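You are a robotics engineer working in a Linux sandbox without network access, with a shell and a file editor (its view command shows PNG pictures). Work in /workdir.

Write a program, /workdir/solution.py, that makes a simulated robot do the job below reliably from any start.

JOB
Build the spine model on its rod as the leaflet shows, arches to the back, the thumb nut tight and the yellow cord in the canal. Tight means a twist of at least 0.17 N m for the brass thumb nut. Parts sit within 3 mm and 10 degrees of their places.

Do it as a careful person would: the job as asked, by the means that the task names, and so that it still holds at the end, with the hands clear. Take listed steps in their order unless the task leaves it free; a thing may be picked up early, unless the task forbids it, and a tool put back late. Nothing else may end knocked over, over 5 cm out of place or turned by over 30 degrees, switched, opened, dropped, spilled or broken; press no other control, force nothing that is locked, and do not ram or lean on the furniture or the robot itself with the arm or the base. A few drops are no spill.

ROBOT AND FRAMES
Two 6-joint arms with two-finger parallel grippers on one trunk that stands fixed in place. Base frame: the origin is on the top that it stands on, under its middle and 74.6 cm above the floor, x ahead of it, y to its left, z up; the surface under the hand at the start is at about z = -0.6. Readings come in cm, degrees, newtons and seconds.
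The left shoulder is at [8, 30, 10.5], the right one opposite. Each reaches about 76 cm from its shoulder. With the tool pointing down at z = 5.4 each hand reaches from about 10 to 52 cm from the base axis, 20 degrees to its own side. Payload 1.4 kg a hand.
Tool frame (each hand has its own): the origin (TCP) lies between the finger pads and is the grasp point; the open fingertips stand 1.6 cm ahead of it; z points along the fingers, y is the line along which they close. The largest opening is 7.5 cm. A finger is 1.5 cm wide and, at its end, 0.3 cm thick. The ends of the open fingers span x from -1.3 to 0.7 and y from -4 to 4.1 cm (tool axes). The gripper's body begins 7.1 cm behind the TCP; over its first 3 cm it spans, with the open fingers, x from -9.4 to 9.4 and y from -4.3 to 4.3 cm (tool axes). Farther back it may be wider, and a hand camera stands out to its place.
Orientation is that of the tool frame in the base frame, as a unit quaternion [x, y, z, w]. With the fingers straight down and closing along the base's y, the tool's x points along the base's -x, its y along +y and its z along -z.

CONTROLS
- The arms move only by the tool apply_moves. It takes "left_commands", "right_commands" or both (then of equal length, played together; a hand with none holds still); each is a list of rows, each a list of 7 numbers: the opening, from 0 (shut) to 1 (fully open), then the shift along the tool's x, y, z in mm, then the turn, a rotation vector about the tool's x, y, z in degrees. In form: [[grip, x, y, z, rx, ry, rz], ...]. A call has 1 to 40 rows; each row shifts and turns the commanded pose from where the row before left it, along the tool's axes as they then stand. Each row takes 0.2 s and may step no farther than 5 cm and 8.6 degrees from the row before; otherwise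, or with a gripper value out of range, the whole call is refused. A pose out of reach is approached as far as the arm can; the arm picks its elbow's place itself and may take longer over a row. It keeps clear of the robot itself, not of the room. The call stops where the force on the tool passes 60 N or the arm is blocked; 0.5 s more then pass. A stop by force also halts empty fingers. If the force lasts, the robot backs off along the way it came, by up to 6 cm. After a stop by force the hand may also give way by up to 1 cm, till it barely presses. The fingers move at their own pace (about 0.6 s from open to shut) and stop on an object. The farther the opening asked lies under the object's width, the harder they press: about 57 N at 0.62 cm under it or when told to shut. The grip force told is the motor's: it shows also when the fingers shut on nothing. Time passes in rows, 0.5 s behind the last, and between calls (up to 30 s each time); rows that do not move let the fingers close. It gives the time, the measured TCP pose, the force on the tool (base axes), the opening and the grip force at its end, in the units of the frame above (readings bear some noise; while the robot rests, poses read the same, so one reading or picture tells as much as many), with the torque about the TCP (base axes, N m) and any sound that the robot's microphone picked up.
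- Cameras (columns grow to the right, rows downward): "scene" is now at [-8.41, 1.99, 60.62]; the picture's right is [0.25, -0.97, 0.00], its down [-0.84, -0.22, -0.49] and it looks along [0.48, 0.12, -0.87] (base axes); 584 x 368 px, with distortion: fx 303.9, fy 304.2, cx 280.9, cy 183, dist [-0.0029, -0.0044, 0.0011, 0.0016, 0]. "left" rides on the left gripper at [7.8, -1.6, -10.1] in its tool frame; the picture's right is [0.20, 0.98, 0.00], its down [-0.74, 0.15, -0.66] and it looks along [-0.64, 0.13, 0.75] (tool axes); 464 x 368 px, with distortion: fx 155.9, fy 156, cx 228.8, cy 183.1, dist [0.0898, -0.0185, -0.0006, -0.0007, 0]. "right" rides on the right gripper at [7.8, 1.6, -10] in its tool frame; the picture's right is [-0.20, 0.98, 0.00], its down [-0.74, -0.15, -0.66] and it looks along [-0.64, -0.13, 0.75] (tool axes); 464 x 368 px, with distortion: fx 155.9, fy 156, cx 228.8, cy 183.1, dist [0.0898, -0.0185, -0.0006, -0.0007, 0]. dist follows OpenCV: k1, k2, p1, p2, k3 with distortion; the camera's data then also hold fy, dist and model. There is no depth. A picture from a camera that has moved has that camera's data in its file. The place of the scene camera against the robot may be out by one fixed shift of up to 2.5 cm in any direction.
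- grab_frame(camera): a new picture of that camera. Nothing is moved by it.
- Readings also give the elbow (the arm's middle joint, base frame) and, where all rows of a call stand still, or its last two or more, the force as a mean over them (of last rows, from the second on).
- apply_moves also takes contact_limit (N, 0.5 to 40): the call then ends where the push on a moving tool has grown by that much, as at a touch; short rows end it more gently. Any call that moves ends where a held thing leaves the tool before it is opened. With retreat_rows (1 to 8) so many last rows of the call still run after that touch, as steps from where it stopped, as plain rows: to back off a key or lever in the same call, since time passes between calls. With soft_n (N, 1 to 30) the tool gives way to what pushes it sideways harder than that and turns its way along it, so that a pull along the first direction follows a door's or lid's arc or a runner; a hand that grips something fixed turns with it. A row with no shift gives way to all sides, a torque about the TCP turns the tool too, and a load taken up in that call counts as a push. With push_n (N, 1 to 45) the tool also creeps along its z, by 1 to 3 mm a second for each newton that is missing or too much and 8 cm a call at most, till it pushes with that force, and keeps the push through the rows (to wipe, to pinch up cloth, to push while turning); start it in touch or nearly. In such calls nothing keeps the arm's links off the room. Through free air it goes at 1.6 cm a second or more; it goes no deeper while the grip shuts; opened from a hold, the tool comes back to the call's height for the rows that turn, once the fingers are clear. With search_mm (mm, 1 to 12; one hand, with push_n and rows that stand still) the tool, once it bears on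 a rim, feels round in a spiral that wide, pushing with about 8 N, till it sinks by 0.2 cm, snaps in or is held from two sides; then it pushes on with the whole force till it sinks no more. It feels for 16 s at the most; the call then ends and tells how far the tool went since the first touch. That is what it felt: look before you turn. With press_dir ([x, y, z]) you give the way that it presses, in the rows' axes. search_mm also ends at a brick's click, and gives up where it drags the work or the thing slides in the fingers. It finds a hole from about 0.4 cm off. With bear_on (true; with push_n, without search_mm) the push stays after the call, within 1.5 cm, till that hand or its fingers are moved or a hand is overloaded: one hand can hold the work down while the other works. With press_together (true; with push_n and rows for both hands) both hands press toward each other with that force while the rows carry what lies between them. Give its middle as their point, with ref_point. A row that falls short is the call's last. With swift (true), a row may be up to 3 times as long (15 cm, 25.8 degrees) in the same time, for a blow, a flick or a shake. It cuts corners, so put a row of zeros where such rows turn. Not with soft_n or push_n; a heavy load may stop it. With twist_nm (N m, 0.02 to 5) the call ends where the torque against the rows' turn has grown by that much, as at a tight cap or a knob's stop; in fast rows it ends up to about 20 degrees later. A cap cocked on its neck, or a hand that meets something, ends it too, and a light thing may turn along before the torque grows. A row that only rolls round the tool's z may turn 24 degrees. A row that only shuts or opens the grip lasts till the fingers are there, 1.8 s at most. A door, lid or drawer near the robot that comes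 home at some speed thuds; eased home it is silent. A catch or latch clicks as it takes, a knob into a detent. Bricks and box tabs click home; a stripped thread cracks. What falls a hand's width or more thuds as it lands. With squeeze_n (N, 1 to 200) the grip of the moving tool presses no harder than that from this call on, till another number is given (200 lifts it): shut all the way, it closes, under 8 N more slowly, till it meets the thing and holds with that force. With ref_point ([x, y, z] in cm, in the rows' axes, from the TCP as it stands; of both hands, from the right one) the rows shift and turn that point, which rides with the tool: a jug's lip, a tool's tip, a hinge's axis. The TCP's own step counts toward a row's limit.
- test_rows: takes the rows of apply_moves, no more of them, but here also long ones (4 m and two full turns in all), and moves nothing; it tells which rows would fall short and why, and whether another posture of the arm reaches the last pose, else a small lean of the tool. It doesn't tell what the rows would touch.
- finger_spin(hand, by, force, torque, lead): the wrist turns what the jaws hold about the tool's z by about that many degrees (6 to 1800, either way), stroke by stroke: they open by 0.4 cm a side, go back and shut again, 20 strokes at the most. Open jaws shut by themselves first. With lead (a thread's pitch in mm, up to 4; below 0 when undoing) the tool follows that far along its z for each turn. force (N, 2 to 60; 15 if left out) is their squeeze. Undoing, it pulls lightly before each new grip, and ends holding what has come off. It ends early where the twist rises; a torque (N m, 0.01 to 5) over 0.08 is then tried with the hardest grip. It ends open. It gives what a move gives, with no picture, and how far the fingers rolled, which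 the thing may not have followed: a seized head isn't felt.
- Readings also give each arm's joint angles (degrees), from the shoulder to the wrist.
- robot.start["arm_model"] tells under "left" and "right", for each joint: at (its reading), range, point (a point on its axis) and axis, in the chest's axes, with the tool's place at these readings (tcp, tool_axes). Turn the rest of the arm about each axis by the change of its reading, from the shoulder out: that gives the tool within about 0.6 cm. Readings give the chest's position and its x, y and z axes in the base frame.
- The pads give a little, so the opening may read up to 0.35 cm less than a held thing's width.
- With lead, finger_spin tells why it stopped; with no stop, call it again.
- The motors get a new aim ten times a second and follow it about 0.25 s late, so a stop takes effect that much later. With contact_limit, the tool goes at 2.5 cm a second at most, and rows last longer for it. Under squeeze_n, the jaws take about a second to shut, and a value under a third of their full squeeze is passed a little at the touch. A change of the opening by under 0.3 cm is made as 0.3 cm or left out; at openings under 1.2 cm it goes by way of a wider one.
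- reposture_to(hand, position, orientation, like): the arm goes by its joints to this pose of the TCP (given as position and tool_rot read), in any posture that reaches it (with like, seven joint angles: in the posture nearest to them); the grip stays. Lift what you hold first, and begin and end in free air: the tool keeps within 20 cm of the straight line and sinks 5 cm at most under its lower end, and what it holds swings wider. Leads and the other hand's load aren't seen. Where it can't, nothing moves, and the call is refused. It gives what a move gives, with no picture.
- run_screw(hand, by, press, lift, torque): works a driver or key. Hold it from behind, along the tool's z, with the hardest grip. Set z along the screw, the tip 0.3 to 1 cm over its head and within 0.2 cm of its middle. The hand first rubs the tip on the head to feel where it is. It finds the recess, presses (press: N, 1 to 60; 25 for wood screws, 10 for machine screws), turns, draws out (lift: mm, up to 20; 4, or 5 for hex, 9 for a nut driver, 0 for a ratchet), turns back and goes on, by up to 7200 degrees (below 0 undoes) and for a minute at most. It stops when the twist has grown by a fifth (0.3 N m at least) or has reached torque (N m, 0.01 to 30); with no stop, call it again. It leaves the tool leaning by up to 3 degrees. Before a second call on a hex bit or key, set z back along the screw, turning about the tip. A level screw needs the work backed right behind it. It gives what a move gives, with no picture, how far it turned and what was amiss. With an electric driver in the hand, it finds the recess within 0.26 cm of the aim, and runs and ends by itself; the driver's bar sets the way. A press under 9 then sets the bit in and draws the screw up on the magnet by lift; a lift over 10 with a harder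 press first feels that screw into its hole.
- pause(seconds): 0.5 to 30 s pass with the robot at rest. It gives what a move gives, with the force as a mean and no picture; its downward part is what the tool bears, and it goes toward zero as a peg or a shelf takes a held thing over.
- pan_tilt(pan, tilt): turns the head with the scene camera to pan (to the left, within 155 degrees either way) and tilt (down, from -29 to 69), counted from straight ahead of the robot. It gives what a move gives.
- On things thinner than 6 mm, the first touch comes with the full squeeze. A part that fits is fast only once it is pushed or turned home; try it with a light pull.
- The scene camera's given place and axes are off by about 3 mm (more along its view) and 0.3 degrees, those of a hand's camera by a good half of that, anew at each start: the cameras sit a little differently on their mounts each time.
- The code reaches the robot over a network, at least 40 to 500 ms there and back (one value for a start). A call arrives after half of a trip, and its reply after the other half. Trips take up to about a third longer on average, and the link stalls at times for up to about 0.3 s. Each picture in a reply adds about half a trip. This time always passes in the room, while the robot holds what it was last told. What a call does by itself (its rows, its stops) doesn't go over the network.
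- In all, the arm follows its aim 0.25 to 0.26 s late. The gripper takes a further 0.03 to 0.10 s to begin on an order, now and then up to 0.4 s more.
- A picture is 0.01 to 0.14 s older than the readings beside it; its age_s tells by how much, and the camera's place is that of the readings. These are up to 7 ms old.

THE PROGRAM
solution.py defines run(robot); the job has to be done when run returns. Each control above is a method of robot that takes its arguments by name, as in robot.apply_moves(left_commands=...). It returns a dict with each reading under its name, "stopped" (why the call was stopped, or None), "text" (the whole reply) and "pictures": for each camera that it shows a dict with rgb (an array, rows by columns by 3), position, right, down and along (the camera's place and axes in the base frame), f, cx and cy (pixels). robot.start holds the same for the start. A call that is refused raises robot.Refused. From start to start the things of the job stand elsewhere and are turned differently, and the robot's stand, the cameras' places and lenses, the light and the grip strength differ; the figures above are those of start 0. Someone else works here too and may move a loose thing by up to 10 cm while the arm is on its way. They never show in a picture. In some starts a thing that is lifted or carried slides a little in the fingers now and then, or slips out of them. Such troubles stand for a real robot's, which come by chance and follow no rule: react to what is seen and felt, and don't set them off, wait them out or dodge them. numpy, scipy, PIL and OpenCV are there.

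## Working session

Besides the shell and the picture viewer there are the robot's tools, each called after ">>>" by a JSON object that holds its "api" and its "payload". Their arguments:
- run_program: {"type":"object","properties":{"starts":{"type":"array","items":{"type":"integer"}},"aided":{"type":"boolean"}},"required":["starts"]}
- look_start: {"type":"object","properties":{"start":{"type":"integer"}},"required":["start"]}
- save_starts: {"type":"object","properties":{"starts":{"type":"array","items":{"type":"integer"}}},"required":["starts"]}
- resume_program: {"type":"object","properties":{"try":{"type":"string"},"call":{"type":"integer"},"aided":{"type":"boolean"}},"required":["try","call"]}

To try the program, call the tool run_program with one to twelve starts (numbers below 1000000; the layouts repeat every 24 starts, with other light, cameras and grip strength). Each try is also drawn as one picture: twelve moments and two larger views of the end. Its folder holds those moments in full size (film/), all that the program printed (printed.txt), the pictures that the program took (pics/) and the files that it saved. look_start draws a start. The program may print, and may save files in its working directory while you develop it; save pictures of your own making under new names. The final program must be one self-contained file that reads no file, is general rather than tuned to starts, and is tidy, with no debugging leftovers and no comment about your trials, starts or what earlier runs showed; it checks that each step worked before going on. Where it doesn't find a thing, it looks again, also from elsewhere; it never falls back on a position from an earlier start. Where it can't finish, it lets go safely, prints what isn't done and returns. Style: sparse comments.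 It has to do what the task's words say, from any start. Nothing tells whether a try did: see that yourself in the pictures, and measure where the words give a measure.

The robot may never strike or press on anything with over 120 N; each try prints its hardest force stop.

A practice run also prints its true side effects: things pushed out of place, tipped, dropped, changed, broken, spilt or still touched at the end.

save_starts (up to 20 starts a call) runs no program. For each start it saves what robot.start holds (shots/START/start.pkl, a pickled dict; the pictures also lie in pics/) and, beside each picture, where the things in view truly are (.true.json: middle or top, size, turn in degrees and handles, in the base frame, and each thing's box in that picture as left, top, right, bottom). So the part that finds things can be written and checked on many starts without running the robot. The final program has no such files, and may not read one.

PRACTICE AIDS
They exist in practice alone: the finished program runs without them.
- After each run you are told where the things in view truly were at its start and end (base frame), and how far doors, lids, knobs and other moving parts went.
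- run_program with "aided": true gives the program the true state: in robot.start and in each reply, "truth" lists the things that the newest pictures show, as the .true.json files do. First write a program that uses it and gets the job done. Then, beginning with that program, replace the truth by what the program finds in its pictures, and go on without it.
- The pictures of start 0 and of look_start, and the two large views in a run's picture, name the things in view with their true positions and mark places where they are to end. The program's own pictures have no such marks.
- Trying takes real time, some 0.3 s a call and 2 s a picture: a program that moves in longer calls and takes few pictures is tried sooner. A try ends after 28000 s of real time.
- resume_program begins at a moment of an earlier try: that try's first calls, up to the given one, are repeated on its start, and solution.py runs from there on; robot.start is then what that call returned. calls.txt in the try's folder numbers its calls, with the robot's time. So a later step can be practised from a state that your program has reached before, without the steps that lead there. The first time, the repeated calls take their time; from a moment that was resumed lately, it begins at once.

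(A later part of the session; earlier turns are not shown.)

>>> {"api": "run_program", "payload": {"starts": [230,234,254,278,250,274,247,252,244,262,253,263], "aided": true}}

```text
start 230: the program ran to its end; ended at 1446 s after 831 calls; force stops 0; side effects: none; picture: runs/060_start230/film.png
truly, at the start (base frame, cm): spinal disc middle [46.5, -34.0, -0.3], turned 146.0 degrees; red tipped vertebra middle [14.6, -7.9, 0.6], turned 120.0 degrees; spinal disc middle [57.9, -26.3, -0.3], turned -103.0 degrees; orange tipped vertebra middle [21.1, -24.2, 0.6], turned -48.0 degrees; spinal disc middle [30.7, -40.5, -0.3], turned 131.0 degrees; yellow tipped vertebra middle [17.4, 20.8, 0.5], turned 17.0 degrees; spinal disc middle [53.1, -14.8, -0.3], turned -154.0 degrees; green tipped vertebra middle [43.7, 1.6, 0.5], turned -48.0 degrees; spinal disc middle [38.7, -34.9, -0.3], turned -105.0 degrees; blue tipped vertebra middle [34.4, 25.9, 0.5], turned -141.0 degrees; spinal disc middle [29.7, -56.9, -0.3], turned -6.0 degrees; purple tipped vertebra middle [30.3, 13.6, 0.4], turned -69.0 degrees; black collar middle [52.9, -30.1, -0.3], turned -11.0 degrees; spinal cord model middle [39.4, -48.7, 0.1], turned -152.0 degrees; spine stand middle [38.5, -17.7, 12.9], turned -83.0 degrees; leaflet middle [60.7, 11.4, 12.5], turned -83.0 degrees
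truly, at the end (base frame, cm): spinal disc middle [37.4, -17.9, 11.9], turned 96.0 degrees; red tipped vertebra middle [40.0, -17.5, 7.0], turned -83.0 degrees; spinal disc middle [37.4, -17.8, 8.6], turned -82.0 degrees; orange tipped vertebra middle [40.1, -17.5, 10.2], turned -83.0 degrees; spinal disc middle [37.3, -17.9, 18.3], turned 97.0 degrees; yellow tipped vertebra middle [40.1, -17.6, 13.5], turned -84.0 degrees; spinal disc middle [37.4, -17.9, 5.3], turned -83.0 degrees; green tipped vertebra middle [40.1, -17.6, 16.7], turned -85.0 degrees; spinal disc middle [37.3, -17.9, 15.1], turned -83.0 degrees; blue tipped vertebra middle [40.1, -17.4, 19.9], turned -81.0 degrees; spinal disc middle [37.3, -17.8, 21.5], turned 97.0 degrees; purple tipped vertebra middle [40.1, -17.5, 23.0], turned -83.0 degrees; black collar middle [37.2, -17.9, 24.5], turned -14.0 degrees; spinal cord model middle [40.1, -17.7, 21.3], turned 67.0 degrees; brass thumb nut middle [37.3, -17.9, 25.6], turned 106.0 degrees

start 234: the program ran to its end; ended at 1458 s after 856 calls; force stops 0; side effects: none; picture: runs/060_start234/film.png
truly, at the start (base frame, cm): spinal disc middle [29.4, -59.7, 0.3], turned 86.0 degrees; red tipped vertebra middle [39.1, 12.8, 1.1], turned -107.0 degrees; spinal disc middle [28.6, -38.2, 0.3], turned -70.0 degrees; orange tipped vertebra middle [20.1, -16.0, 1.1], turned 171.0 degrees; spinal disc middle [48.4, -31.1, 0.3], turned 46.0 degrees; yellow tipped vertebra middle [23.1, 29.9, 1.1], turned 73.0 degrees; spinal disc middle [34.1, 0.4, 0.3], turned -95.0 degrees; green tipped vertebra middle [43.3, -3.7, 1.1], turned -20.0 degrees; spinal disc middle [19.7, -67.1, 0.3], turned -25.0 degrees; blue tipped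 vertebra middle [34.7, 31.0, 1.1], turned -1.0 degrees; spinal disc middle [48.9, -39.5, 0.3], turned -98.0 degrees; purple tipped vertebra middle [17.2, 11.8, 1.0], turned -161.0 degrees; spinal cord model middle [19.9, -66.1, 1.1], turned -95.0 degrees; brass thumb nut middle [21.4, -52.6, 0.6], turned -88.0 degrees; spine stand middle [36.4, -18.7, 13.5], turned -94.0 degrees; cord holder middle [42.1, -58.2, 3.8], turned -94.0 degrees
truly, at the end (base frame, cm): spinal disc middle [35.1, -18.6, 18.8], turned 84.0 degrees; red tipped vertebra middle [37.9, -18.8, 7.5], turned -94.0 degrees; spinal disc middle [35.2, -18.6, 15.6], turned -94.0 degrees; orange tipped vertebra middle [37.9, -18.8, 10.8], turned -95.0 degrees; yellow tipped vertebra middle [37.9, -18.9, 14.0], turned -96.0 degrees; spinal disc middle [35.2, -18.6, 12.4], turned -95.0 degrees; green tipped vertebra middle [37.9, -18.9, 17.3], turned -96.0 degrees; spinal disc middle [35.1, -18.6, 22.0], turned 84.0 degrees; blue tipped vertebra middle [38.0, -18.8, 20.4], turned -94.0 degrees; spinal disc middle [35.2, -18.6, 9.1], turned -97.0 degrees; purple tipped vertebra middle [38.0, -18.8, 23.5], turned -95.0 degrees; black collar middle [35.1, -18.6, 25.0], turned 140.0 degrees; spinal cord model middle [37.8, -18.5, 21.8], turned 96.0 degrees; brass thumb nut middle [35.2, -18.6, 26.2], turned 101.0 degrees

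start 254: the program ran to its end; ended at 299 s after 102 calls; force stops 0; side effects: none; picture: runs/060_start254/film.png
truly, at the start (base frame, cm): spinal disc middle [46.5, -34.0, -0.3], turned 146.0 degrees; red tipped vertebra middle [14.6, -7.9, 0.6], turned 120.0 degrees; spinal disc middle [57.9, -26.3, -0.3], turned -103.0 degrees; orange tipped vertebra middle [21.1, -24.2, 0.6], turned -48.0 degrees; spinal disc middle [30.7, -40.5, -0.3], turned 131.0 degrees; yellow tipped vertebra middle [17.4, 20.8, 0.5], turned 17.0 degrees; spinal disc middle [53.1, -14.8, -0.3], turned -154.0 degrees; green tipped vertebra middle [43.7, 1.6, 0.5], turned -48.0 degrees; spinal disc middle [38.7, -34.9, -0.3], turned -105.0 degrees; blue tipped vertebra middle [34.4, 25.9, 0.5], turned -141.0 degrees; spinal disc middle [29.7, -56.9, -0.3], turned -6.0 degrees; purple tipped vertebra middle [30.3, 13.6, 0.4], turned -69.0 degrees; black collar middle [52.9, -30.1, -0.3], turned -11.0 degrees; spinal cord model middle [39.6, -49.0, 0.1], turned -152.0 degrees; spine stand middle [38.5, -17.7, 12.9], turned -83.0 degrees; leaflet middle [60.7, 11.4, 12.5], turned -83.0 degrees
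truly, at the end (base frame, cm): spinal disc middle [46.5, -34.0, -0.3], turned 146.0 degrees; red tipped vertebra middle [14.6, -7.9, 0.6], turned 120.0 degrees; spinal disc middle [57.9, -26.3, -0.3], turned -103.0 degrees; orange tipped vertebra middle [21.1, -24.2, 0.6], turned -48.0 degrees; spinal disc middle [30.7, -40.5, -0.3], turned 131.0 degrees; yellow tipped vertebra middle [17.4, 20.8, 0.5], turned 17.0 degrees; spinal disc middle [61.5, -16.2, -0.3], turned -151.0 degrees; green tipped vertebra middle [43.7, 1.6, 0.5], turned -48.0 degrees; spinal disc middle [38.7, -34.9, -0.3], turned -105.0 degrees; blue tipped vertebra middle [34.4, 25.9, 0.5], turned -141.0 degrees; spinal disc middle [29.7, -56.9, -0.3], turned -6.0 degrees; purple tipped vertebra middle [30.3, 13.6, 0.4], turned -69.0 degrees; black collar middle [52.9, -30.1, -0.3], turned -11.0 degrees; spinal cord model middle [39.6, -49.0, 0.1], turned -152.0 degrees; brass thumb nut middle [70.4, -50.6, 0.0], turned 95.0 degrees

start 278: the program ran to its end; ended at 1462 s after 890 calls; force stops 0; side effects: none; picture: runs/060_start278/film.png
truly, at the start (base frame, cm): spinal disc middle [46.5, -34.0, -0.3], turned 146.0 degrees; red tipped vertebra middle [14.6, -7.9, 0.6], turned 120.0 degrees; spinal disc middle [57.9, -26.3, -0.3], turned -103.0 degrees; orange tipped vertebra middle [21.1, -24.2, 0.6], turned -48.0 degrees; spinal disc middle [30.7, -40.5, -0.3], turned 131.0 degrees; yellow tipped vertebra middle [17.4, 20.8, 0.5], turned 17.0 degrees; spinal disc middle [53.1, -14.8, -0.3], turned -154.0 degrees; green tipped vertebra middle [43.7, 1.6, 0.5], turned -48.0 degrees; spinal disc middle [38.7, -34.9, -0.3], turned -105.0 degrees; blue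 tipped vertebra middle [34.4, 25.9, 0.5], turned -141.0 degrees; spinal disc middle [29.7, -56.9, -0.3], turned -6.0 degrees; purple tipped vertebra middle [30.3, 13.6, 0.4], turned -69.0 degrees; black collar middle [52.9, -30.1, -0.3], turned -11.0 degrees; spinal cord model middle [39.5, -48.8, 0.1], turned -152.0 degrees; spine stand middle [38.5, -17.7, 12.9], turned -83.0 degrees; leaflet middle [60.7, 11.4, 12.5], turned -83.0 degrees
truly, at the end (base frame, cm): spinal disc middle [37.3, -17.9, 11.8], turned 95.0 degrees; red tipped vertebra middle [40.0, -17.6, 6.9], turned -85.0 degrees; spinal disc middle [37.3, -17.9, 8.5], turned -84.0 degrees; orange tipped vertebra middle [40.1, -17.7, 10.2], turned -85.0 degrees; spinal disc middle [37.3, -17.9, 18.3], turned 95.0 degrees; yellow tipped vertebra middle [40.1, -17.6, 13.5], turned -83.0 degrees; green tipped vertebra middle [40.1, -17.7, 16.7], turned -86.0 degrees; spinal disc middle [37.3, -17.9, 15.1], turned -85.0 degrees; blue tipped vertebra middle [40.1, -17.5, 19.9], turned -83.0 degrees; spinal disc middle [37.3, -17.9, 21.4], turned 95.0 degrees; purple tipped vertebra middle [40.2, -17.7, 22.9], turned -86.0 degrees; black collar middle [37.3, -17.8, 24.4], turned -7.0 degrees; spinal cord model middle [40.0, -17.4, 21.2], turned 111.0 degrees; brass thumb nut middle [37.3, -17.9, 25.6], turned -75.0 degrees

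start 250: the program ran to its end; ended at 1429 s after 778 calls; force stops 0; side effects: none; picture: runs/060_start250/film.png
truly, at the start (base frame, cm): spinal disc middle [37.5, -0.6, 0.2], turned 38.0 degrees; red tipped vertebra middle [31.6, 36.5, 1.1], turned -102.0 degrees; spinal disc middle [50.5, 7.1, 0.2], turned -8.0 degrees; orange tipped vertebra middle [15.7, 7.8, 1.1], turned -171.0 degrees; spinal disc middle [16.9, -13.8, 0.2], turned -17.0 degrees; yellow tipped vertebra middle [24.3, 58.1, 1.0], turned 68.0 degrees; spinal disc middle [30.8, -11.2, 0.2], turned 67.0 degrees; green tipped vertebra middle [42.4, 29.3, 1.0], turned 86.0 degrees; spinal disc middle [14.9, 27.6, 0.2], turned -126.0 degrees; blue tipped vertebra middle [36.4, 53.2, 1.0], turned -22.0 degrees; spinal disc middle [43.5, -7.4, 0.2], turned -108.0 degrees; purple tipped vertebra middle [17.7, 36.7, 0.9], turned 75.0 degrees; black collar middle [17.0, -24.2, 0.2], turned -31.0 degrees; spinal cord model middle [46.4, -2.4, 0.6], turned -163.0 degrees; brass thumb nut middle [46.1, -20.3, 0.5], turned -72.0 degrees; cord holder middle [36.9, -25.0, 3.7], turned -99.0 degrees
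truly, at the end (base frame, cm): red tipped vertebra middle [36.0, 14.5, 7.4], turned -99.0 degrees; orange tipped vertebra middle [36.1, 14.5, 10.7], turned -99.0 degrees; spinal disc middle [33.4, 14.9, 21.9], turned 78.0 degrees; yellow tipped vertebra middle [36.1, 14.5, 14.0], turned -100.0 degrees; spinal disc middle [33.4, 14.9, 15.6], turned 80.0 degrees; green tipped vertebra middle [36.1, 14.5, 17.2], turned -101.0 degrees; spinal disc middle [33.4, 14.9, 18.8], turned -101.0 degrees; blue tipped vertebra middle [36.2, 14.4, 20.4], turned -102.0 degrees; spinal disc middle [33.4, 14.9, 12.3], turned -101.0 degrees; purple tipped vertebra middle [36.2, 14.4, 23.4], turned -101.0 degrees; black collar middle [33.3, 15.0, 25.0], turned 41.0 degrees; spinal cord model middle [36.3, 14.6, 21.8], turned 91.0 degrees; brass thumb nut middle [33.4, 14.9, 26.1], turned -146.0 degrees

start 274: the program ran to its end; ended at 1162 s after 682 calls; force stops 0; side effects: none; picture: runs/060_start274/film.png
truly, at the start (base frame, cm): spinal disc middle [37.5, -0.6, 0.2], turned 38.0 degrees; red tipped vertebra middle [31.6, 36.5, 1.1], turned -102.0 degrees; spinal disc middle [50.5, 7.1, 0.2], turned -8.0 degrees; orange tipped vertebra middle [15.7, 7.8, 1.1], turned -171.0 degrees; spinal disc middle [16.9, -13.8, 0.2], turned -17.0 degrees; yellow tipped vertebra middle [24.3, 58.1, 1.0], turned 68.0 degrees; spinal disc middle [30.8, -11.2, 0.2], turned 67.0 degrees; green tipped vertebra middle [42.4, 29.3, 1.0], turned 86.0 degrees; spinal disc middle [14.9, 27.6, 0.2], turned -126.0 degrees; blue tipped vertebra middle [36.4, 53.2, 1.0], turned -22.0 degrees; spinal disc middle [43.5, -7.4, 0.2], turned -108.0 degrees; purple tipped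 vertebra middle [17.7, 36.7, 0.9], turned 75.0 degrees; black collar middle [17.0, -24.2, 0.2], turned -31.0 degrees; spinal cord model middle [46.1, -2.3, 0.6], turned -163.0 degrees; brass thumb nut middle [46.1, -20.3, 0.5], turned -72.0 degrees; cord holder middle [36.9, -25.0, 3.7], turned -99.0 degrees
truly, at the end (base frame, cm): red tipped vertebra middle [36.0, 14.5, 7.5], turned -98.0 degrees; orange tipped vertebra middle [36.0, 14.5, 10.8], turned -99.0 degrees; spinal disc middle [33.4, 15.0, 22.0], turned 82.0 degrees; yellow tipped vertebra middle [36.1, 14.6, 14.0], turned -99.0 degrees; spinal disc middle [33.4, 14.9, 15.6], turned 81.0 degrees; green tipped vertebra middle [36.2, 14.6, 17.2], turned -98.0 degrees; spinal disc middle [33.4, 14.9, 18.8], turned -99.0 degrees; blue tipped vertebra middle [36.1, 14.6, 20.4], turned -99.0 degrees; spinal disc middle [33.4, 15.0, 12.4], turned -102.0 degrees; purple tipped vertebra middle [36.2, 14.6, 23.5], turned -98.0 degrees; black collar middle [33.4, 15.0, 25.0], turned 46.0 degrees; spinal cord model middle [36.2, 14.4, 21.8], turned 69.0 degrees; brass thumb nut middle [33.4, 14.9, 26.1], turned 40.0 degrees

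start 247: the program ran to its end; ended at 1335 s after 722 calls; force stops 0; side effects: none; picture: runs/060_start247/film.png
truly, at the start (base frame, cm): spinal disc middle [34.3, -65.4, -0.5], turned 158.0 degrees; red tipped vertebra middle [37.9, 10.4, 0.4], turned -162.0 degrees; spinal disc middle [24.6, -65.9, -0.5], turned 98.0 degrees; orange tipped vertebra middle [20.5, -15.9, 0.4], turned 145.0 degrees; spinal disc middle [30.8, -35.3, -0.5], turned -142.0 degrees; yellow tipped vertebra middle [14.2, 16.3, 0.4], turned -93.0 degrees; spinal disc middle [42.1, -57.9, -0.5], turned 150.0 degrees; green tipped vertebra middle [38.9, -3.6, 0.3], turned 91.0 degrees; spinal disc middle [60.9, -30.2, -0.5], turned 7.0 degrees; blue tipped vertebra middle [25.7, 26.2, 0.3], turned -4.0 degrees; purple tipped vertebra middle [28.4, 5.8, 0.2], turned -175.0 degrees; spinal cord model middle [41.3, -35.7, -0.1], turned 75.0 degrees; brass thumb nut middle [58.9, -23.9, -0.2], turned 75.0 degrees; spine stand middle [38.6, -18.5, 12.8], turned -84.0 degrees; cord holder middle [51.1, -56.4, 3.0], turned -84.0 degrees; leaflet middle [60.6, 3.6, 12.4], turned -78.0 degrees
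truly, at the end (base frame, cm): spinal disc middle [37.4, -18.5, 18.1], turned -84.0 degrees; red tipped vertebra middle [40.1, -18.3, 6.8], turned -84.0 degrees; spinal disc middle [37.4, -18.6, 21.3], turned 95.0 degrees; orange tipped vertebra middle [40.1, -18.3, 10.1], turned -83.0 degrees; spinal disc middle [37.4, -18.6, 8.4], turned -83.0 degrees; yellow tipped vertebra middle [40.1, -18.3, 13.3], turned -85.0 degrees; spinal disc middle [37.4, -18.5, 14.9], turned -84.0 degrees; green tipped vertebra middle [40.1, -18.4, 16.6], turned -84.0 degrees; spinal disc middle [37.4, -18.6, 5.1], turned -85.0 degrees; blue tipped vertebra middle [40.2, -18.3, 19.7], turned -84.0 degrees; spinal disc middle [37.4, -18.6, 11.7], turned -84.0 degrees; purple tipped vertebra middle [40.2, -18.2, 22.8], turned -83.0 degrees; black collar middle [37.3, -18.6, 24.3], turned -91.0 degrees; spinal cord model middle [40.1, -18.5, 21.1], turned 107.0 degrees; brass thumb nut middle [37.4, -18.6, 25.5], turned 38.0 degrees

start 252: the program ran to its end; ended at 1225 s after 716 calls; force stops 1, the hardest at 60 N; side effects: none; picture: runs/060_start252/film.png
truly, at the start (base frame, cm): spinal disc middle [53.6, -14.8, -0.2], turned 21.0 degrees; red tipped vertebra middle [38.5, 54.0, 0.6], turned -44.0 degrees; spinal disc middle [18.6, -16.3, -0.2], turned 16.0 degrees; orange tipped vertebra middle [7.8, 48.2, 0.6], turned 91.0 degrees; spinal disc middle [20.0, -27.7, -0.2], turned -13.0 degrees; yellow tipped vertebra middle [14.6, 68.3, 0.6], turned 76.0 degrees; spinal disc middle [12.3, 19.8, -0.2], turned -154.0 degrees; green tipped vertebra middle [33.8, 41.4, 0.6], turned -89.0 degrees; spinal disc middle [18.9, 30.1, -0.2], turned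 -138.0 degrees; blue tipped vertebra middle [39.6, 67.4, 0.6], turned -9.0 degrees; spinal disc middle [22.4, 14.8, -0.2], turned 81.0 degrees; purple tipped vertebra middle [21.8, 39.4, 0.5], turned 78.0 degrees; black collar middle [12.3, -6.9, -0.2], turned 166.0 degrees; spinal cord model middle [50.5, 15.0, 0.2], turned 98.0 degrees; brass thumb nut middle [47.9, 10.0, 0.1], turned 52.0 degrees; spine stand middle [33.9, 21.6, 13.0], turned -86.0 degrees
truly, at the end (base frame, cm): spinal disc middle [32.3, 21.6, 15.2], turned 94.0 degrees; red tipped vertebra middle [35.0, 21.8, 7.0], turned -87.0 degrees; spinal disc middle [32.3, 21.6, 18.4], turned 95.0 degrees; orange tipped vertebra middle [35.0, 21.7, 10.3], turned -88.0 degrees; spinal disc middle [32.3, 21.6, 21.5], turned 95.0 degrees; yellow tipped vertebra middle [35.0, 21.8, 13.6], turned -87.0 degrees; spinal disc middle [32.3, 21.6, 12.0], turned -87.0 degrees; green tipped vertebra middle [35.0, 21.8, 16.8], turned -86.0 degrees; spinal disc middle [32.3, 21.6, 8.7], turned -86.0 degrees; blue tipped vertebra middle [35.0, 21.9, 20.0], turned -85.0 degrees; spinal disc middle [32.3, 21.6, 5.4], turned 92.0 degrees; purple tipped vertebra middle [35.1, 21.8, 23.1], turned -86.0 degrees; black collar middle [32.2, 21.7, 24.6], turned -103.0 degrees; spinal cord model middle [35.0, 21.6, 21.4], turned 47.0 degrees; brass thumb nut middle [32.3, 21.6, 25.7], turned 21.0 degrees

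start 244: the program ran to its end; ended at 1561 s after 846 calls; force stops 0; side effects: none; picture: runs/060_start244/film.png
truly, at the start (base frame, cm): spinal disc middle [28.6, 36.0, 0.3], turned 159.0 degrees; red tipped vertebra middle [37.0, 44.4, 1.2], turned -1.0 degrees; spinal disc middle [13.4, -0.6, 0.3], turned -51.0 degrees; orange tipped vertebra middle [13.2, 43.1, 1.2], turned 138.0 degrees; spinal disc middle [16.9, 8.3, 0.3], turned 167.0 degrees; yellow tipped vertebra middle [17.6, 70.7, 1.1], turned -9.0 degrees; spinal disc middle [49.8, 8.6, 0.3], turned 49.0 degrees; green tipped vertebra middle [16.7, 19.9, 1.1], turned 63.0 degrees; spinal disc middle [25.9, 6.0, 0.3], turned 42.0 degrees; blue tipped vertebra middle [57.3, 72.1, 1.1], turned -4.0 degrees; spinal disc middle [49.0, -1.5, 0.3], turned -176.0 degrees; purple tipped vertebra middle [15.9, 59.2, 1.0], turned 98.0 degrees; black collar middle [41.3, -4.0, 0.3], turned 30.0 degrees; spinal cord model middle [43.6, -0.8, 0.7], turned 176.0 degrees; brass thumb nut middle [37.9, 5.0, 0.6], turned -35.0 degrees; spine stand middle [35.7, 20.8, 13.5], turned -90.0 degrees
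truly, at the end (base frame, cm): red tipped vertebra middle [37.1, 20.7, 7.6], turned -91.0 degrees; spinal disc middle [34.5, 20.8, 22.1], turned 90.0 degrees; orange tipped vertebra middle [37.1, 20.8, 10.9], turned -90.0 degrees; spinal disc middle [34.5, 20.8, 18.9], turned -90.0 degrees; yellow tipped vertebra middle [37.2, 20.7, 14.1], turned -90.0 degrees; green tipped vertebra middle [37.2, 20.7, 17.3], turned -91.0 degrees; spinal disc middle [34.4, 20.7, 15.7], turned 90.0 degrees; blue tipped vertebra middle [37.2, 20.7, 20.5], turned -91.0 degrees; spinal disc middle [34.4, 20.8, 12.5], turned -89.0 degrees; purple tipped vertebra middle [37.3, 20.7, 23.6], turned -91.0 degrees; black collar middle [34.4, 20.8, 25.1], turned 55.0 degrees; spinal cord model middle [37.1, 21.0, 21.9], turned 134.0 degrees; brass thumb nut middle [34.4, 20.8, 26.2], turned -17.0 degrees

start 262: the program ran to its end; ended at 1817 s after 852 calls; force stops 0; side effects: none; picture: runs/060_start262/film.png
truly, at the start (base frame, cm): spinal disc middle [29.4, -7.1, 0.2], turned 71.0 degrees; red tipped vertebra middle [38.3, 27.8, 1.0], turned -159.0 degrees; spinal disc middle [40.9, -23.3, 0.2], turned 98.0 degrees; orange tipped vertebra middle [22.0, 10.0, 1.0], turned 59.0 degrees; spinal disc middle [13.8, -0.7, 0.2], turned -37.0 degrees; yellow tipped vertebra middle [47.2, 58.2, 1.0], turned 158.0 degrees; spinal disc middle [24.3, -14.5, 0.2], turned 117.0 degrees; green tipped vertebra middle [20.6, 26.9, 1.0], turned -127.0 degrees; spinal disc middle [13.9, -24.5, 0.2], turned -102.0 degrees; blue tipped vertebra middle [45.0, 46.0, 1.0], turned 62.0 degrees; spinal disc middle [22.5, -32.7, 0.2], turned 54.0 degrees; purple tipped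 vertebra middle [21.6, 47.0, 0.9], turned -142.0 degrees; black collar middle [5.5, -8.5, 0.2], turned -130.0 degrees; spinal cord model middle [39.6, -13.6, 0.6], turned 59.0 degrees; brass thumb nut middle [49.4, -9.3, 0.5], turned -100.0 degrees; cord holder middle [33.3, -19.1, 3.7], turned -96.0 degrees
truly, at the end (base frame, cm): spinal disc middle [36.3, 9.7, 5.8], turned 76.0 degrees; red tipped vertebra middle [38.9, 9.0, 7.4], turned -104.0 degrees; spinal disc middle [36.3, 9.7, 12.3], turned -104.0 degrees; orange tipped vertebra middle [38.9, 9.2, 10.7], turned -102.0 degrees; spinal disc middle [36.3, 9.7, 15.6], turned 76.0 degrees; yellow tipped vertebra middle [38.9, 9.1, 14.0], turned -103.0 degrees; spinal disc middle [36.2, 9.7, 9.0], turned 76.0 degrees; green tipped vertebra middle [38.9, 8.9, 17.2], turned -105.0 degrees; spinal disc middle [36.2, 9.7, 18.7], turned 77.0 degrees; blue tipped vertebra middle [39.0, 9.0, 20.3], turned -103.0 degrees; spinal disc middle [36.3, 9.7, 21.9], turned -103.0 degrees; purple tipped vertebra middle [39.0, 9.0, 23.4], turned -106.0 degrees; black collar middle [36.2, 9.7, 24.9], turned 5.0 degrees; spinal cord model middle [39.6, -13.6, 0.6], turned 59.0 degrees; brass thumb nut middle [48.8, -10.5, 0.9], turned 21.0 degrees

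start 253: the program ran to its end; ended at 1421 s after 818 calls; force stops 0; side effects: none; picture: runs/060_start253/film.png
truly, at the start (base frame, cm): spinal disc middle [25.8, -2.1, 0.3], turned 131.0 degrees; red tipped vertebra middle [47.2, 45.0, 1.2], turned 90.0 degrees; spinal disc middle [41.8, -16.3, 0.3], turned 19.0 degrees; orange tipped vertebra middle [20.0, 35.3, 1.2], turned 130.0 degrees; spinal disc middle [47.0, -29.2, 0.3], turned 101.0 degrees; yellow tipped vertebra middle [23.8, 55.1, 1.2], turned -57.0 degrees; spinal disc middle [58.4, 2.9, 0.3], turned -6.0 degrees; green tipped vertebra middle [42.7, 34.4, 1.1], turned 90.0 degrees; spinal disc middle [40.0, -1.9, 0.3], turned 144.0 degrees; blue tipped vertebra middle [41.0, 63.8, 1.1], turned -134.0 degrees; spinal disc middle [27.0, -27.5, 0.3], turned 139.0 degrees; purple tipped vertebra middle [17.7, 17.8, 1.0], turned 69.0 degrees; black collar middle [14.2, -19.5, 0.4], turned 127.0 degrees; spinal cord model middle [16.6, -12.2, 0.7], turned 44.0 degrees; brass thumb nut middle [20.8, 9.3, 0.6], turned -85.0 degrees; cord holder middle [37.7, -24.8, 3.8], turned -99.0 degrees
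truly, at the end (base frame, cm): spinal disc middle [34.2, 15.2, 12.4], turned -99.0 degrees; red tipped vertebra middle [36.8, 14.8, 7.6], turned -100.0 degrees; spinal disc middle [34.2, 15.2, 15.7], turned 79.0 degrees; orange tipped vertebra middle [36.9, 14.7, 10.8], turned -101.0 degrees; spinal disc middle [34.2, 15.2, 18.9], turned -100.0 degrees; yellow tipped vertebra middle [36.9, 14.7, 14.1], turned -102.0 degrees; spinal disc middle [34.2, 15.2, 9.2], turned 81.0 degrees; green tipped vertebra middle [36.9, 14.7, 17.3], turned -100.0 degrees; blue tipped vertebra middle [36.9, 14.7, 20.5], turned -100.0 degrees; spinal disc middle [34.2, 15.2, 22.0], turned -100.0 degrees; purple tipped vertebra middle [37.0, 14.7, 23.5], turned -100.0 degrees; black collar middle [34.1, 15.3, 25.1], turned -145.0 degrees; spinal cord model middle [36.9, 15.0, 21.9], turned 93.0 degrees; brass thumb nut middle [34.2, 15.2, 26.2], turned 118.0 degrees

start 263: the program ran to its end; ended at 1294 s after 794 calls; force stops 0; side effects: none; picture: runs/060_start263/film.png
truly, at the start (base frame, cm): spinal disc middle [34.2, -3.8, -0.1], turned 39.0 degrees; red tipped vertebra middle [43.8, 39.5, 0.8], turned -32.0 degrees; spinal disc middle [51.9, -7.6, -0.1], turned -19.0 degrees; orange tipped vertebra middle [20.8, 59.8, 0.8], turned 64.0 degrees; spinal disc middle [23.3, -15.1, -0.1], turned 144.0 degrees; yellow tipped vertebra middle [32.9, 54.7, 0.8], turned -85.0 degrees; spinal disc middle [38.7, -11.1, -0.1], turned -6.0 degrees; green tipped vertebra middle [19.2, 18.8, 0.7], turned 49.0 degrees; spinal disc middle [42.1, -5.1, -0.1], turned 12.0 degrees; blue tipped vertebra middle [48.9, 54.0, 0.7], turned 90.0 degrees; spinal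 disc middle [51.2, 12.3, -0.1], turned 127.0 degrees; purple tipped vertebra middle [20.4, 37.8, 0.6], turned -75.0 degrees; black collar middle [42.6, -16.9, 0.0], turned 159.0 degrees; spinal cord model middle [30.7, -15.6, 0.3], turned -56.0 degrees; brass thumb nut middle [27.4, -1.2, 0.2], turned 42.0 degrees; cord holder middle [38.5, -25.4, 3.4], turned -97.0 degrees
truly, at the end (base frame, cm): spinal disc middle [34.1, 14.5, 12.1], turned 81.0 degrees; red tipped vertebra middle [36.7, 14.1, 7.2], turned -98.0 degrees; spinal disc middle [34.1, 14.5, 15.3], turned 81.0 degrees; orange tipped vertebra middle [36.7, 14.1, 10.4], turned -98.0 degrees; spinal disc middle [34.0, 14.5, 21.6], turned -99.0 degrees; yellow tipped vertebra middle [36.8, 14.0, 13.7], turned -100.0 degrees; spinal disc middle [34.0, 14.4, 18.5], turned 80.0 degrees; green tipped vertebra middle [36.8, 14.1, 16.9], turned -99.0 degrees; spinal disc middle [34.0, 14.4, 8.8], turned 82.0 degrees; blue tipped vertebra middle [36.8, 14.0, 20.1], turned -99.0 degrees; purple tipped vertebra middle [36.8, 14.0, 23.1], turned -99.0 degrees; black collar middle [34.0, 14.6, 24.7], turned -170.0 degrees; spinal cord model middle [36.9, 14.3, 21.5], turned 74.0 degrees; brass thumb nut middle [34.0, 14.5, 25.8], turned -155.0 degrees
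```

```bash
cd /workdir; for s in 230 234 254 278 250 274 247 252 244 262 253 263; do echo "== $s"; grep -E ' X |Trouble|Not done|left out' runs/060_start$s/printed.txt | cut -c1-150 | sed -E 's/; the commanded.*//' | uniq -c | sed -E 's/^ +//'; done
```

```text
== 230
1 111 X none [ 13.13 -32.72] 45.77
1 158 X ok [14.21 30.82] l 90 -38 12.59 [-0.09 -0.01 -0.03] [0.9, -0.5, 1.1]
1 168 X BAD [13.6  30.56] l 107 -38 13.74 descend the left arm stopped: fell short
1 Trouble: the left arm stopped: fell short
1 346 X BAD [13.21 33.76] l 103 -41 33.9 descend the left arm stopped: fell short
1 365 X BAD [13.09 33.29] l 90 -38 16.98 descend the left arm stopped: fell short
1 391 X ok [13.54 30.66] l 28 -38 14.47 [-0.01 -0.07  0.17] [2.6, 3.8, 9.4]
== 234
1 161 X ok [ 13.35 -31.28] r 162 -41 16.02 [-0.07  0.01  0.66] [1.8, -0.5, 19.6]
1 177 X ok [ 13.24 -28.17] r 90 -38 12.71 [-0.06  0.03  0.05] [1.3, 0.1, 1.4]
1 193 X ok [ 14.29 -31.46] r 90 -38 12.64 [-0.03  0.    0.05] [2.0, -2.9, 5.8]
== 254
1 167 X BAD [ 13.72 -30.74] r 107 -30 13.74 descend the right arm stopped: fell short
1 187 X BAD [ 14.04 -33.42] r 107 -20 13.44 look the right arm stopped: stopped in row 20 (right hand): the arm was blocked (arm near the robot's body);
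1 207 X ok [14.28 31.95] l 14 -38 12.39 [ 0.    0.04 -0.02] [-0.2, -0.3, 1.3]
1 Trouble: the fingers missed the disc
7 Trouble: no view of the disc
1 Not done: mounting the disc, mounting the red, mounting the disc, mounting the orange, mounting the disc, mounting the yellow, mounting the disc, moun
== 278
1 145 X BAD [13.68 32.52] l 148 -30 14.55 descend the left arm stopped: fell short
1 174 X ok [ 13.32 -32.95] r 41 -41 35.11 [-0.05  0.01  0.58] [-0.4, -3.3, 17.7]
1 184 X BAD [13.61 33.62] l 166 -38 17.9 descend the left arm stopped: fell short
== 250
1 175 X ok [ 14.27 -32.48] r 131 -41 34.06 [ 0.06 -0.01  0.38] [2.1, 0.9, 15.0]
1 175 X none [ 13.92 -33.8 ] 59.11
1 175 X none [ 13.17 -33.57] 170.28
1 Trouble: the left arm stopped: stopped in row 4 (left hand): the held thing left the tool
== 274
1 170 X ok [ 13.7  -31.11] r -4 -41 17.34 [ 0.05 -0.13  0.49] [0.7, -2.1, 18.8]
1 170 X none [ 13.76 -31.38] 165.19
1 170 X none [ 13.69 -33.03] 77.69
1 183 X BAD [ 13.6  -29.98] r 90 -30 16.9 descend the right arm stopped: fell short
1 190 X none [ 13.45 -30.85] 176.59
== 247
1 166 X ok [13.02 31.19] l 103 -41 15.04 [-0.2  -0.2   1.06] [0.4, 3.5, 23.2]
1 185 X ok [ 14.2  -32.51] r 28 -38 14.7 [-0.09  0.06 -0.1 ] [0.8, 0.2, 1.0]
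1 205 X ok [13.11 26.05] l 0 -30 16.95 [ 0.06 -0.55  0.53] [-1.5, 6.1, 21.9]
1 Trouble: the fingers missed the disc
== 252
1 115 X none [ 13.66 -31.34] 134.25
1 115 X none [ 13.07 -32.84] 87.1
1 115 X none [ 13.12 -33.1 ] 177.31
1 Trouble: the left arm stopped: stopped in row 1 (left hand): the force on the tool passed its limit at 60 N (the readings are from after the stop); th
1 Trouble: the left arm stopped: fell short
== 244
1 118 X none [ 13.57 -33.85] 25.62
1 118 X none [ 13.08 -32.37] 116.52
1 118 X none [ 13.7  -33.88] 6.38
1 118 X none [ 14.02 -33.52] 156.68
1 157 X BAD [13.19 28.74] l 73 -38 13.82 descend the left arm stopped: fell short
1 175 X BAD [13.19 27.82] l 56 -41 30.98 descend the left arm stopped: fell short
1 198 X ok [ 13.77 -27.39] r 14 -30 13.56 [-0.06 -0.    0.07] [1.3, 0.0, 4.3]
2 Trouble: the fingers missed the blue
1 Trouble: the right arm stopped: stopped in row 4 (right hand): the held thing left the tool
== 262
1 158 X BAD [13.49 33.61] l 90 -30 12.43 descend the left arm stopped: fell short
1 182 X ok [ 13.92 -33.26] r 152 -30 18.68 [-0.05 -0.03  0.07] [0.8, -0.1, 1.0]
2 Trouble: the fingers missed the nut
6 Trouble: the nut is not in sight
1 Not done: mounting the nut, tightening the nut, laying the cord.
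== 253
1 174 X ok [ 13.39 -29.03] r 148 -41 14.97 [0.05 0.01 0.42] [1.5, -1.2, 17.7]
1 183 X BAD [14.29 27.93] l 28 -20 14.2 descend the left arm stopped: fell short
1 190 X none [ 13.84 -33.58] 142.28
1 190 X none [ 13.32 -30.59] 169.9
1 202 X BAD [13.75 28.34] l 14 -30 13.69 descend the left arm stopped: fell short
== 263
1 159 X BAD [ 13.02 -27.76] r 73 -38 13.76 descend the right arm stopped: fell short
1 184 X ok [ 14.26 -29.98] r 166 -38 13.51 [-0.02  0.   -0.06] [-0.3, -0.4, 1.1]
1 184 X none [ 13.49 -32.81] 1.08
1 184 X none [ 13.23 -33.27] 87.87
1 196 X BAD [ 13.28 -29.07] r 152 -38 15.57 descend the right arm stopped: fell short
```

```bash
cd /workdir; f(){ grep -n -B$2 -A$3 "$4" runs/060_start$1/printed.txt | cut -d- -f2- | sed -E 's/^[0-9]+://; s/array//' | cut -c1-190; }; echo 262; f 262 0 26 '== mount nut' | head -34; echo 252; f 252 9 8 'Trouble: the left arm stopped: stopped in row 1'; echo 244; f 244 4 3 'missed the blue'; echo 247; f 247 3 4 'missed the disc'
```

```text
262
874 == mount nut call 488
880  look 98 nut True [49.77 -8.96] [0.3  0.28] -45.2 0.79 (([49.4, -9.3,  0.5]), -100.0, 0)
886   !! 494 None ['the left forearm leant on something, up to 8 N']
887   !! 495 None ['the left forearm leant on something, up to 13 N']
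888   !! 496 None ['the left forearm leant on something, up to 6 N']
889   !! 497 None ['the left forearm leant on something, up to 10 N']
889   Z 2 -0.6 59.02 False
891   !! 498 None ['the left forearm leant on something, up to 5 N']
Trouble: the fingers missed the nut
892   !! 499 None ['the left forearm leant on something, up to 5 N']
899 == mount nut call 502
907  look 101 nut True [50.34 -9.72] [ 0.57 -0.76] -35.4 0.79 (([ 49.5, -10.2,   0.9]), -30.0, 90)
911   Z 0 -0.0 49.36 False
Trouble: the fingers missed the nut
920 == mount nut call 517
929  look 104 nut False [50.34 -9.72] [0. 0.] 24.6 0.79 (([ 48.8, -10.5,   0.9]), 21.0, 90)
929 explore ['nut']
1050 explored sta(36,10)0.85 lea(66,19)0.80 hol(34,-19)0.80 cor(42,-15)0.80 dis(36,10)0.89 red(36,10)0.87 dis(36,10)0.89 ora(36,10)0.89 dis(36,10)0.90 yel(36,10)0.86 dis(36,10)0.88 gre(36,10
Trouble: the nut is not in sight
1058 == mount nut call 573
1058 explore ['nut']
1177 explored sta(36,10)0.85 lea(66,19)0.80 hol(34,-19)0.80 cor(42,-15)0.80 dis(36,10)0.89 red(36,10)0.87 dis(36,10)0.89 ora(36,10)0.89 dis(36,10)0.90 yel(36,10)0.86 dis(36,10)0.88 gre(36,10
1193  look 142 nut False [ 49.46 -10.17] [0. 0.] -19.2 0.67 (([ 48.8, -10.5,   0.9]), 21.0, 90)
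1193 explore ['nut']
1326 explored sta(36,10)0.85 lea(66,19)0.80 hol(34,-19)0.80 cor(42,-15)0.80 dis(36,10)0.89 red(36,10)0.87 dis(36,10)0.89 ora(36,10)0.89 dis(36,10)0.90 yel(36,10)0.86 dis(36,10)0.88 gre(36,10
Trouble: the nut is not in sight
1334 == mount nut call 670
1334 explore ['nut']
1457 explored sta(36,10)0.85 lea(66,19)0.80 hol(34,-19)0.80 cor(42,-15)0.80 dis(36,10)0.89 red(36,10)0.87 dis(36,10)0.89 ora(36,10)0.89 dis(36,10)0.90 yel(36,10)0.86 dis(36,10)0.88 gre(36,10
Trouble: the nut is not in sight
1467 == mount nut call 717
1467 explore ['nut']
1572 explored sta(36,10)0.85 lea(66,19)0.80 hol(34,-19)0.80 cor(42,-15)0.80 dis(36,10)0.89 red(36,10)0.87 dis(36,10)0.89 ora(36,10)0.89 dis(36,10)0.90 yel(36,10)0.86 dis(36,10)0.88 gre(36,10
Trouble: the nut is not in sight
252
413   hover 2 at [-0.07  0.02 27.81] err [ 0.03 -0.   -0.11] bias [ 0.1   0.07 -0.01]
415   probe 1.0 [-0.05  0.02 27.3 ] [-0.14  0.13 26.3 ]
420   seat [-0.01  0.01 12.39] 12.23 [-0.8, -0.8, 3.8]
422 == mount yellow call 215
432  look 53 yellow True [16.32 68.2 ] [-0.02 -0.12] 165.92 0.78 (([14.6, 68.3,  0.6]), 76.0, 0)
436   Z 0 -0.03 40.43 False
439  pick yellow left 0 0 open 4.62 off [ 0.15 -0.   -0.19]
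454   Z 3 0.65 29.16 True
455   !! 231 stopped in row 1 (left hand): the force on the tool passed its limit at 60 N (the readings are from after the stop); the commanded pose is now the measured one ['stops so far: 1
Trouble: the left arm stopped: stopped in row 1 (left hand): the force on the tool passed its limit at 60 N (the readings are from after the stop); the commanded pose is now the measured one
456   !! 233 None ['stops so far: 1, the hardest at 60 N']
459   !! 235 None ['stops so far: 1, the hardest at 60 N']
463   !! 236 None ['stops so far: 1, the hardest at 60 N']
463 == mount yellow call 236
470   !! 239 None ['stops so far: 1, the hardest at 60 N']
470  look 55 yellow True [23.41  8.04] [ 0.21 -0.07] 298.99 0.8 (([25. ,  5.2,  0.6]), -152.0, 0)
475   !! 241 None ['stops so far: 1, the hardest at 60 N']
476   !! 242 None ['stops so far: 1, the hardest at 60 N']
244
706 == mount blue call 364
721  look 81 blue False [57.25 69.71] [0.29 0.08] 69.84 0.82 (([57.3, 72.1,  1.1]), -4.0, 0)
732  look 84 blue True [57.17 69.76] [-0.09  0.05] 70.22 0.82 (([57.3, 72.1,  1.1]), -4.0, 0)
740   Z 3 1.54 66.53 False
Trouble: the fingers missed the blue
750 == mount blue call 389
763  look 87 blue True [58.24 70.81] [1.08 1.06] 73.04 0.82 (([58.1, 73.2,  1.1]), -1.0, 0)
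772   Z 3 1.64 67.84 False
Trouble: the fingers missed the blue
781 == mount blue call 407
795  look 90 blue True [59.43 69.94] [ 1.19 -0.88] 78.13 0.82 (([59. , 72.8,  1.1]), 2.0, 0)
804   Z 3 1.14 67.79 False
247
205 == mount disc call 85
212  look 27 disc True [ 59.79 -30.24] [-0.09 -0.14] -84.18 0.86 (([ 60.9, -30.2,  -0.5]), 7.0, 0)
217   Z 0 -0.1 54.12 False
Trouble: the fingers missed the disc
225 == mount disc call 97
234  look 29 disc False [ 62.97 -34.64] [ 3.18 -4.4 ] -81.23 0.85 (([ 63.9, -34.7,  -0.5]), 9.0, 0)
242  look 31 disc True [ 62.85 -34.68] [-0.12 -0.04] -86.37 0.85 (([ 63.9, -34.7,  -0.5]), 9.0, 0)
248   Z 0 -0.09 57.16 False
```

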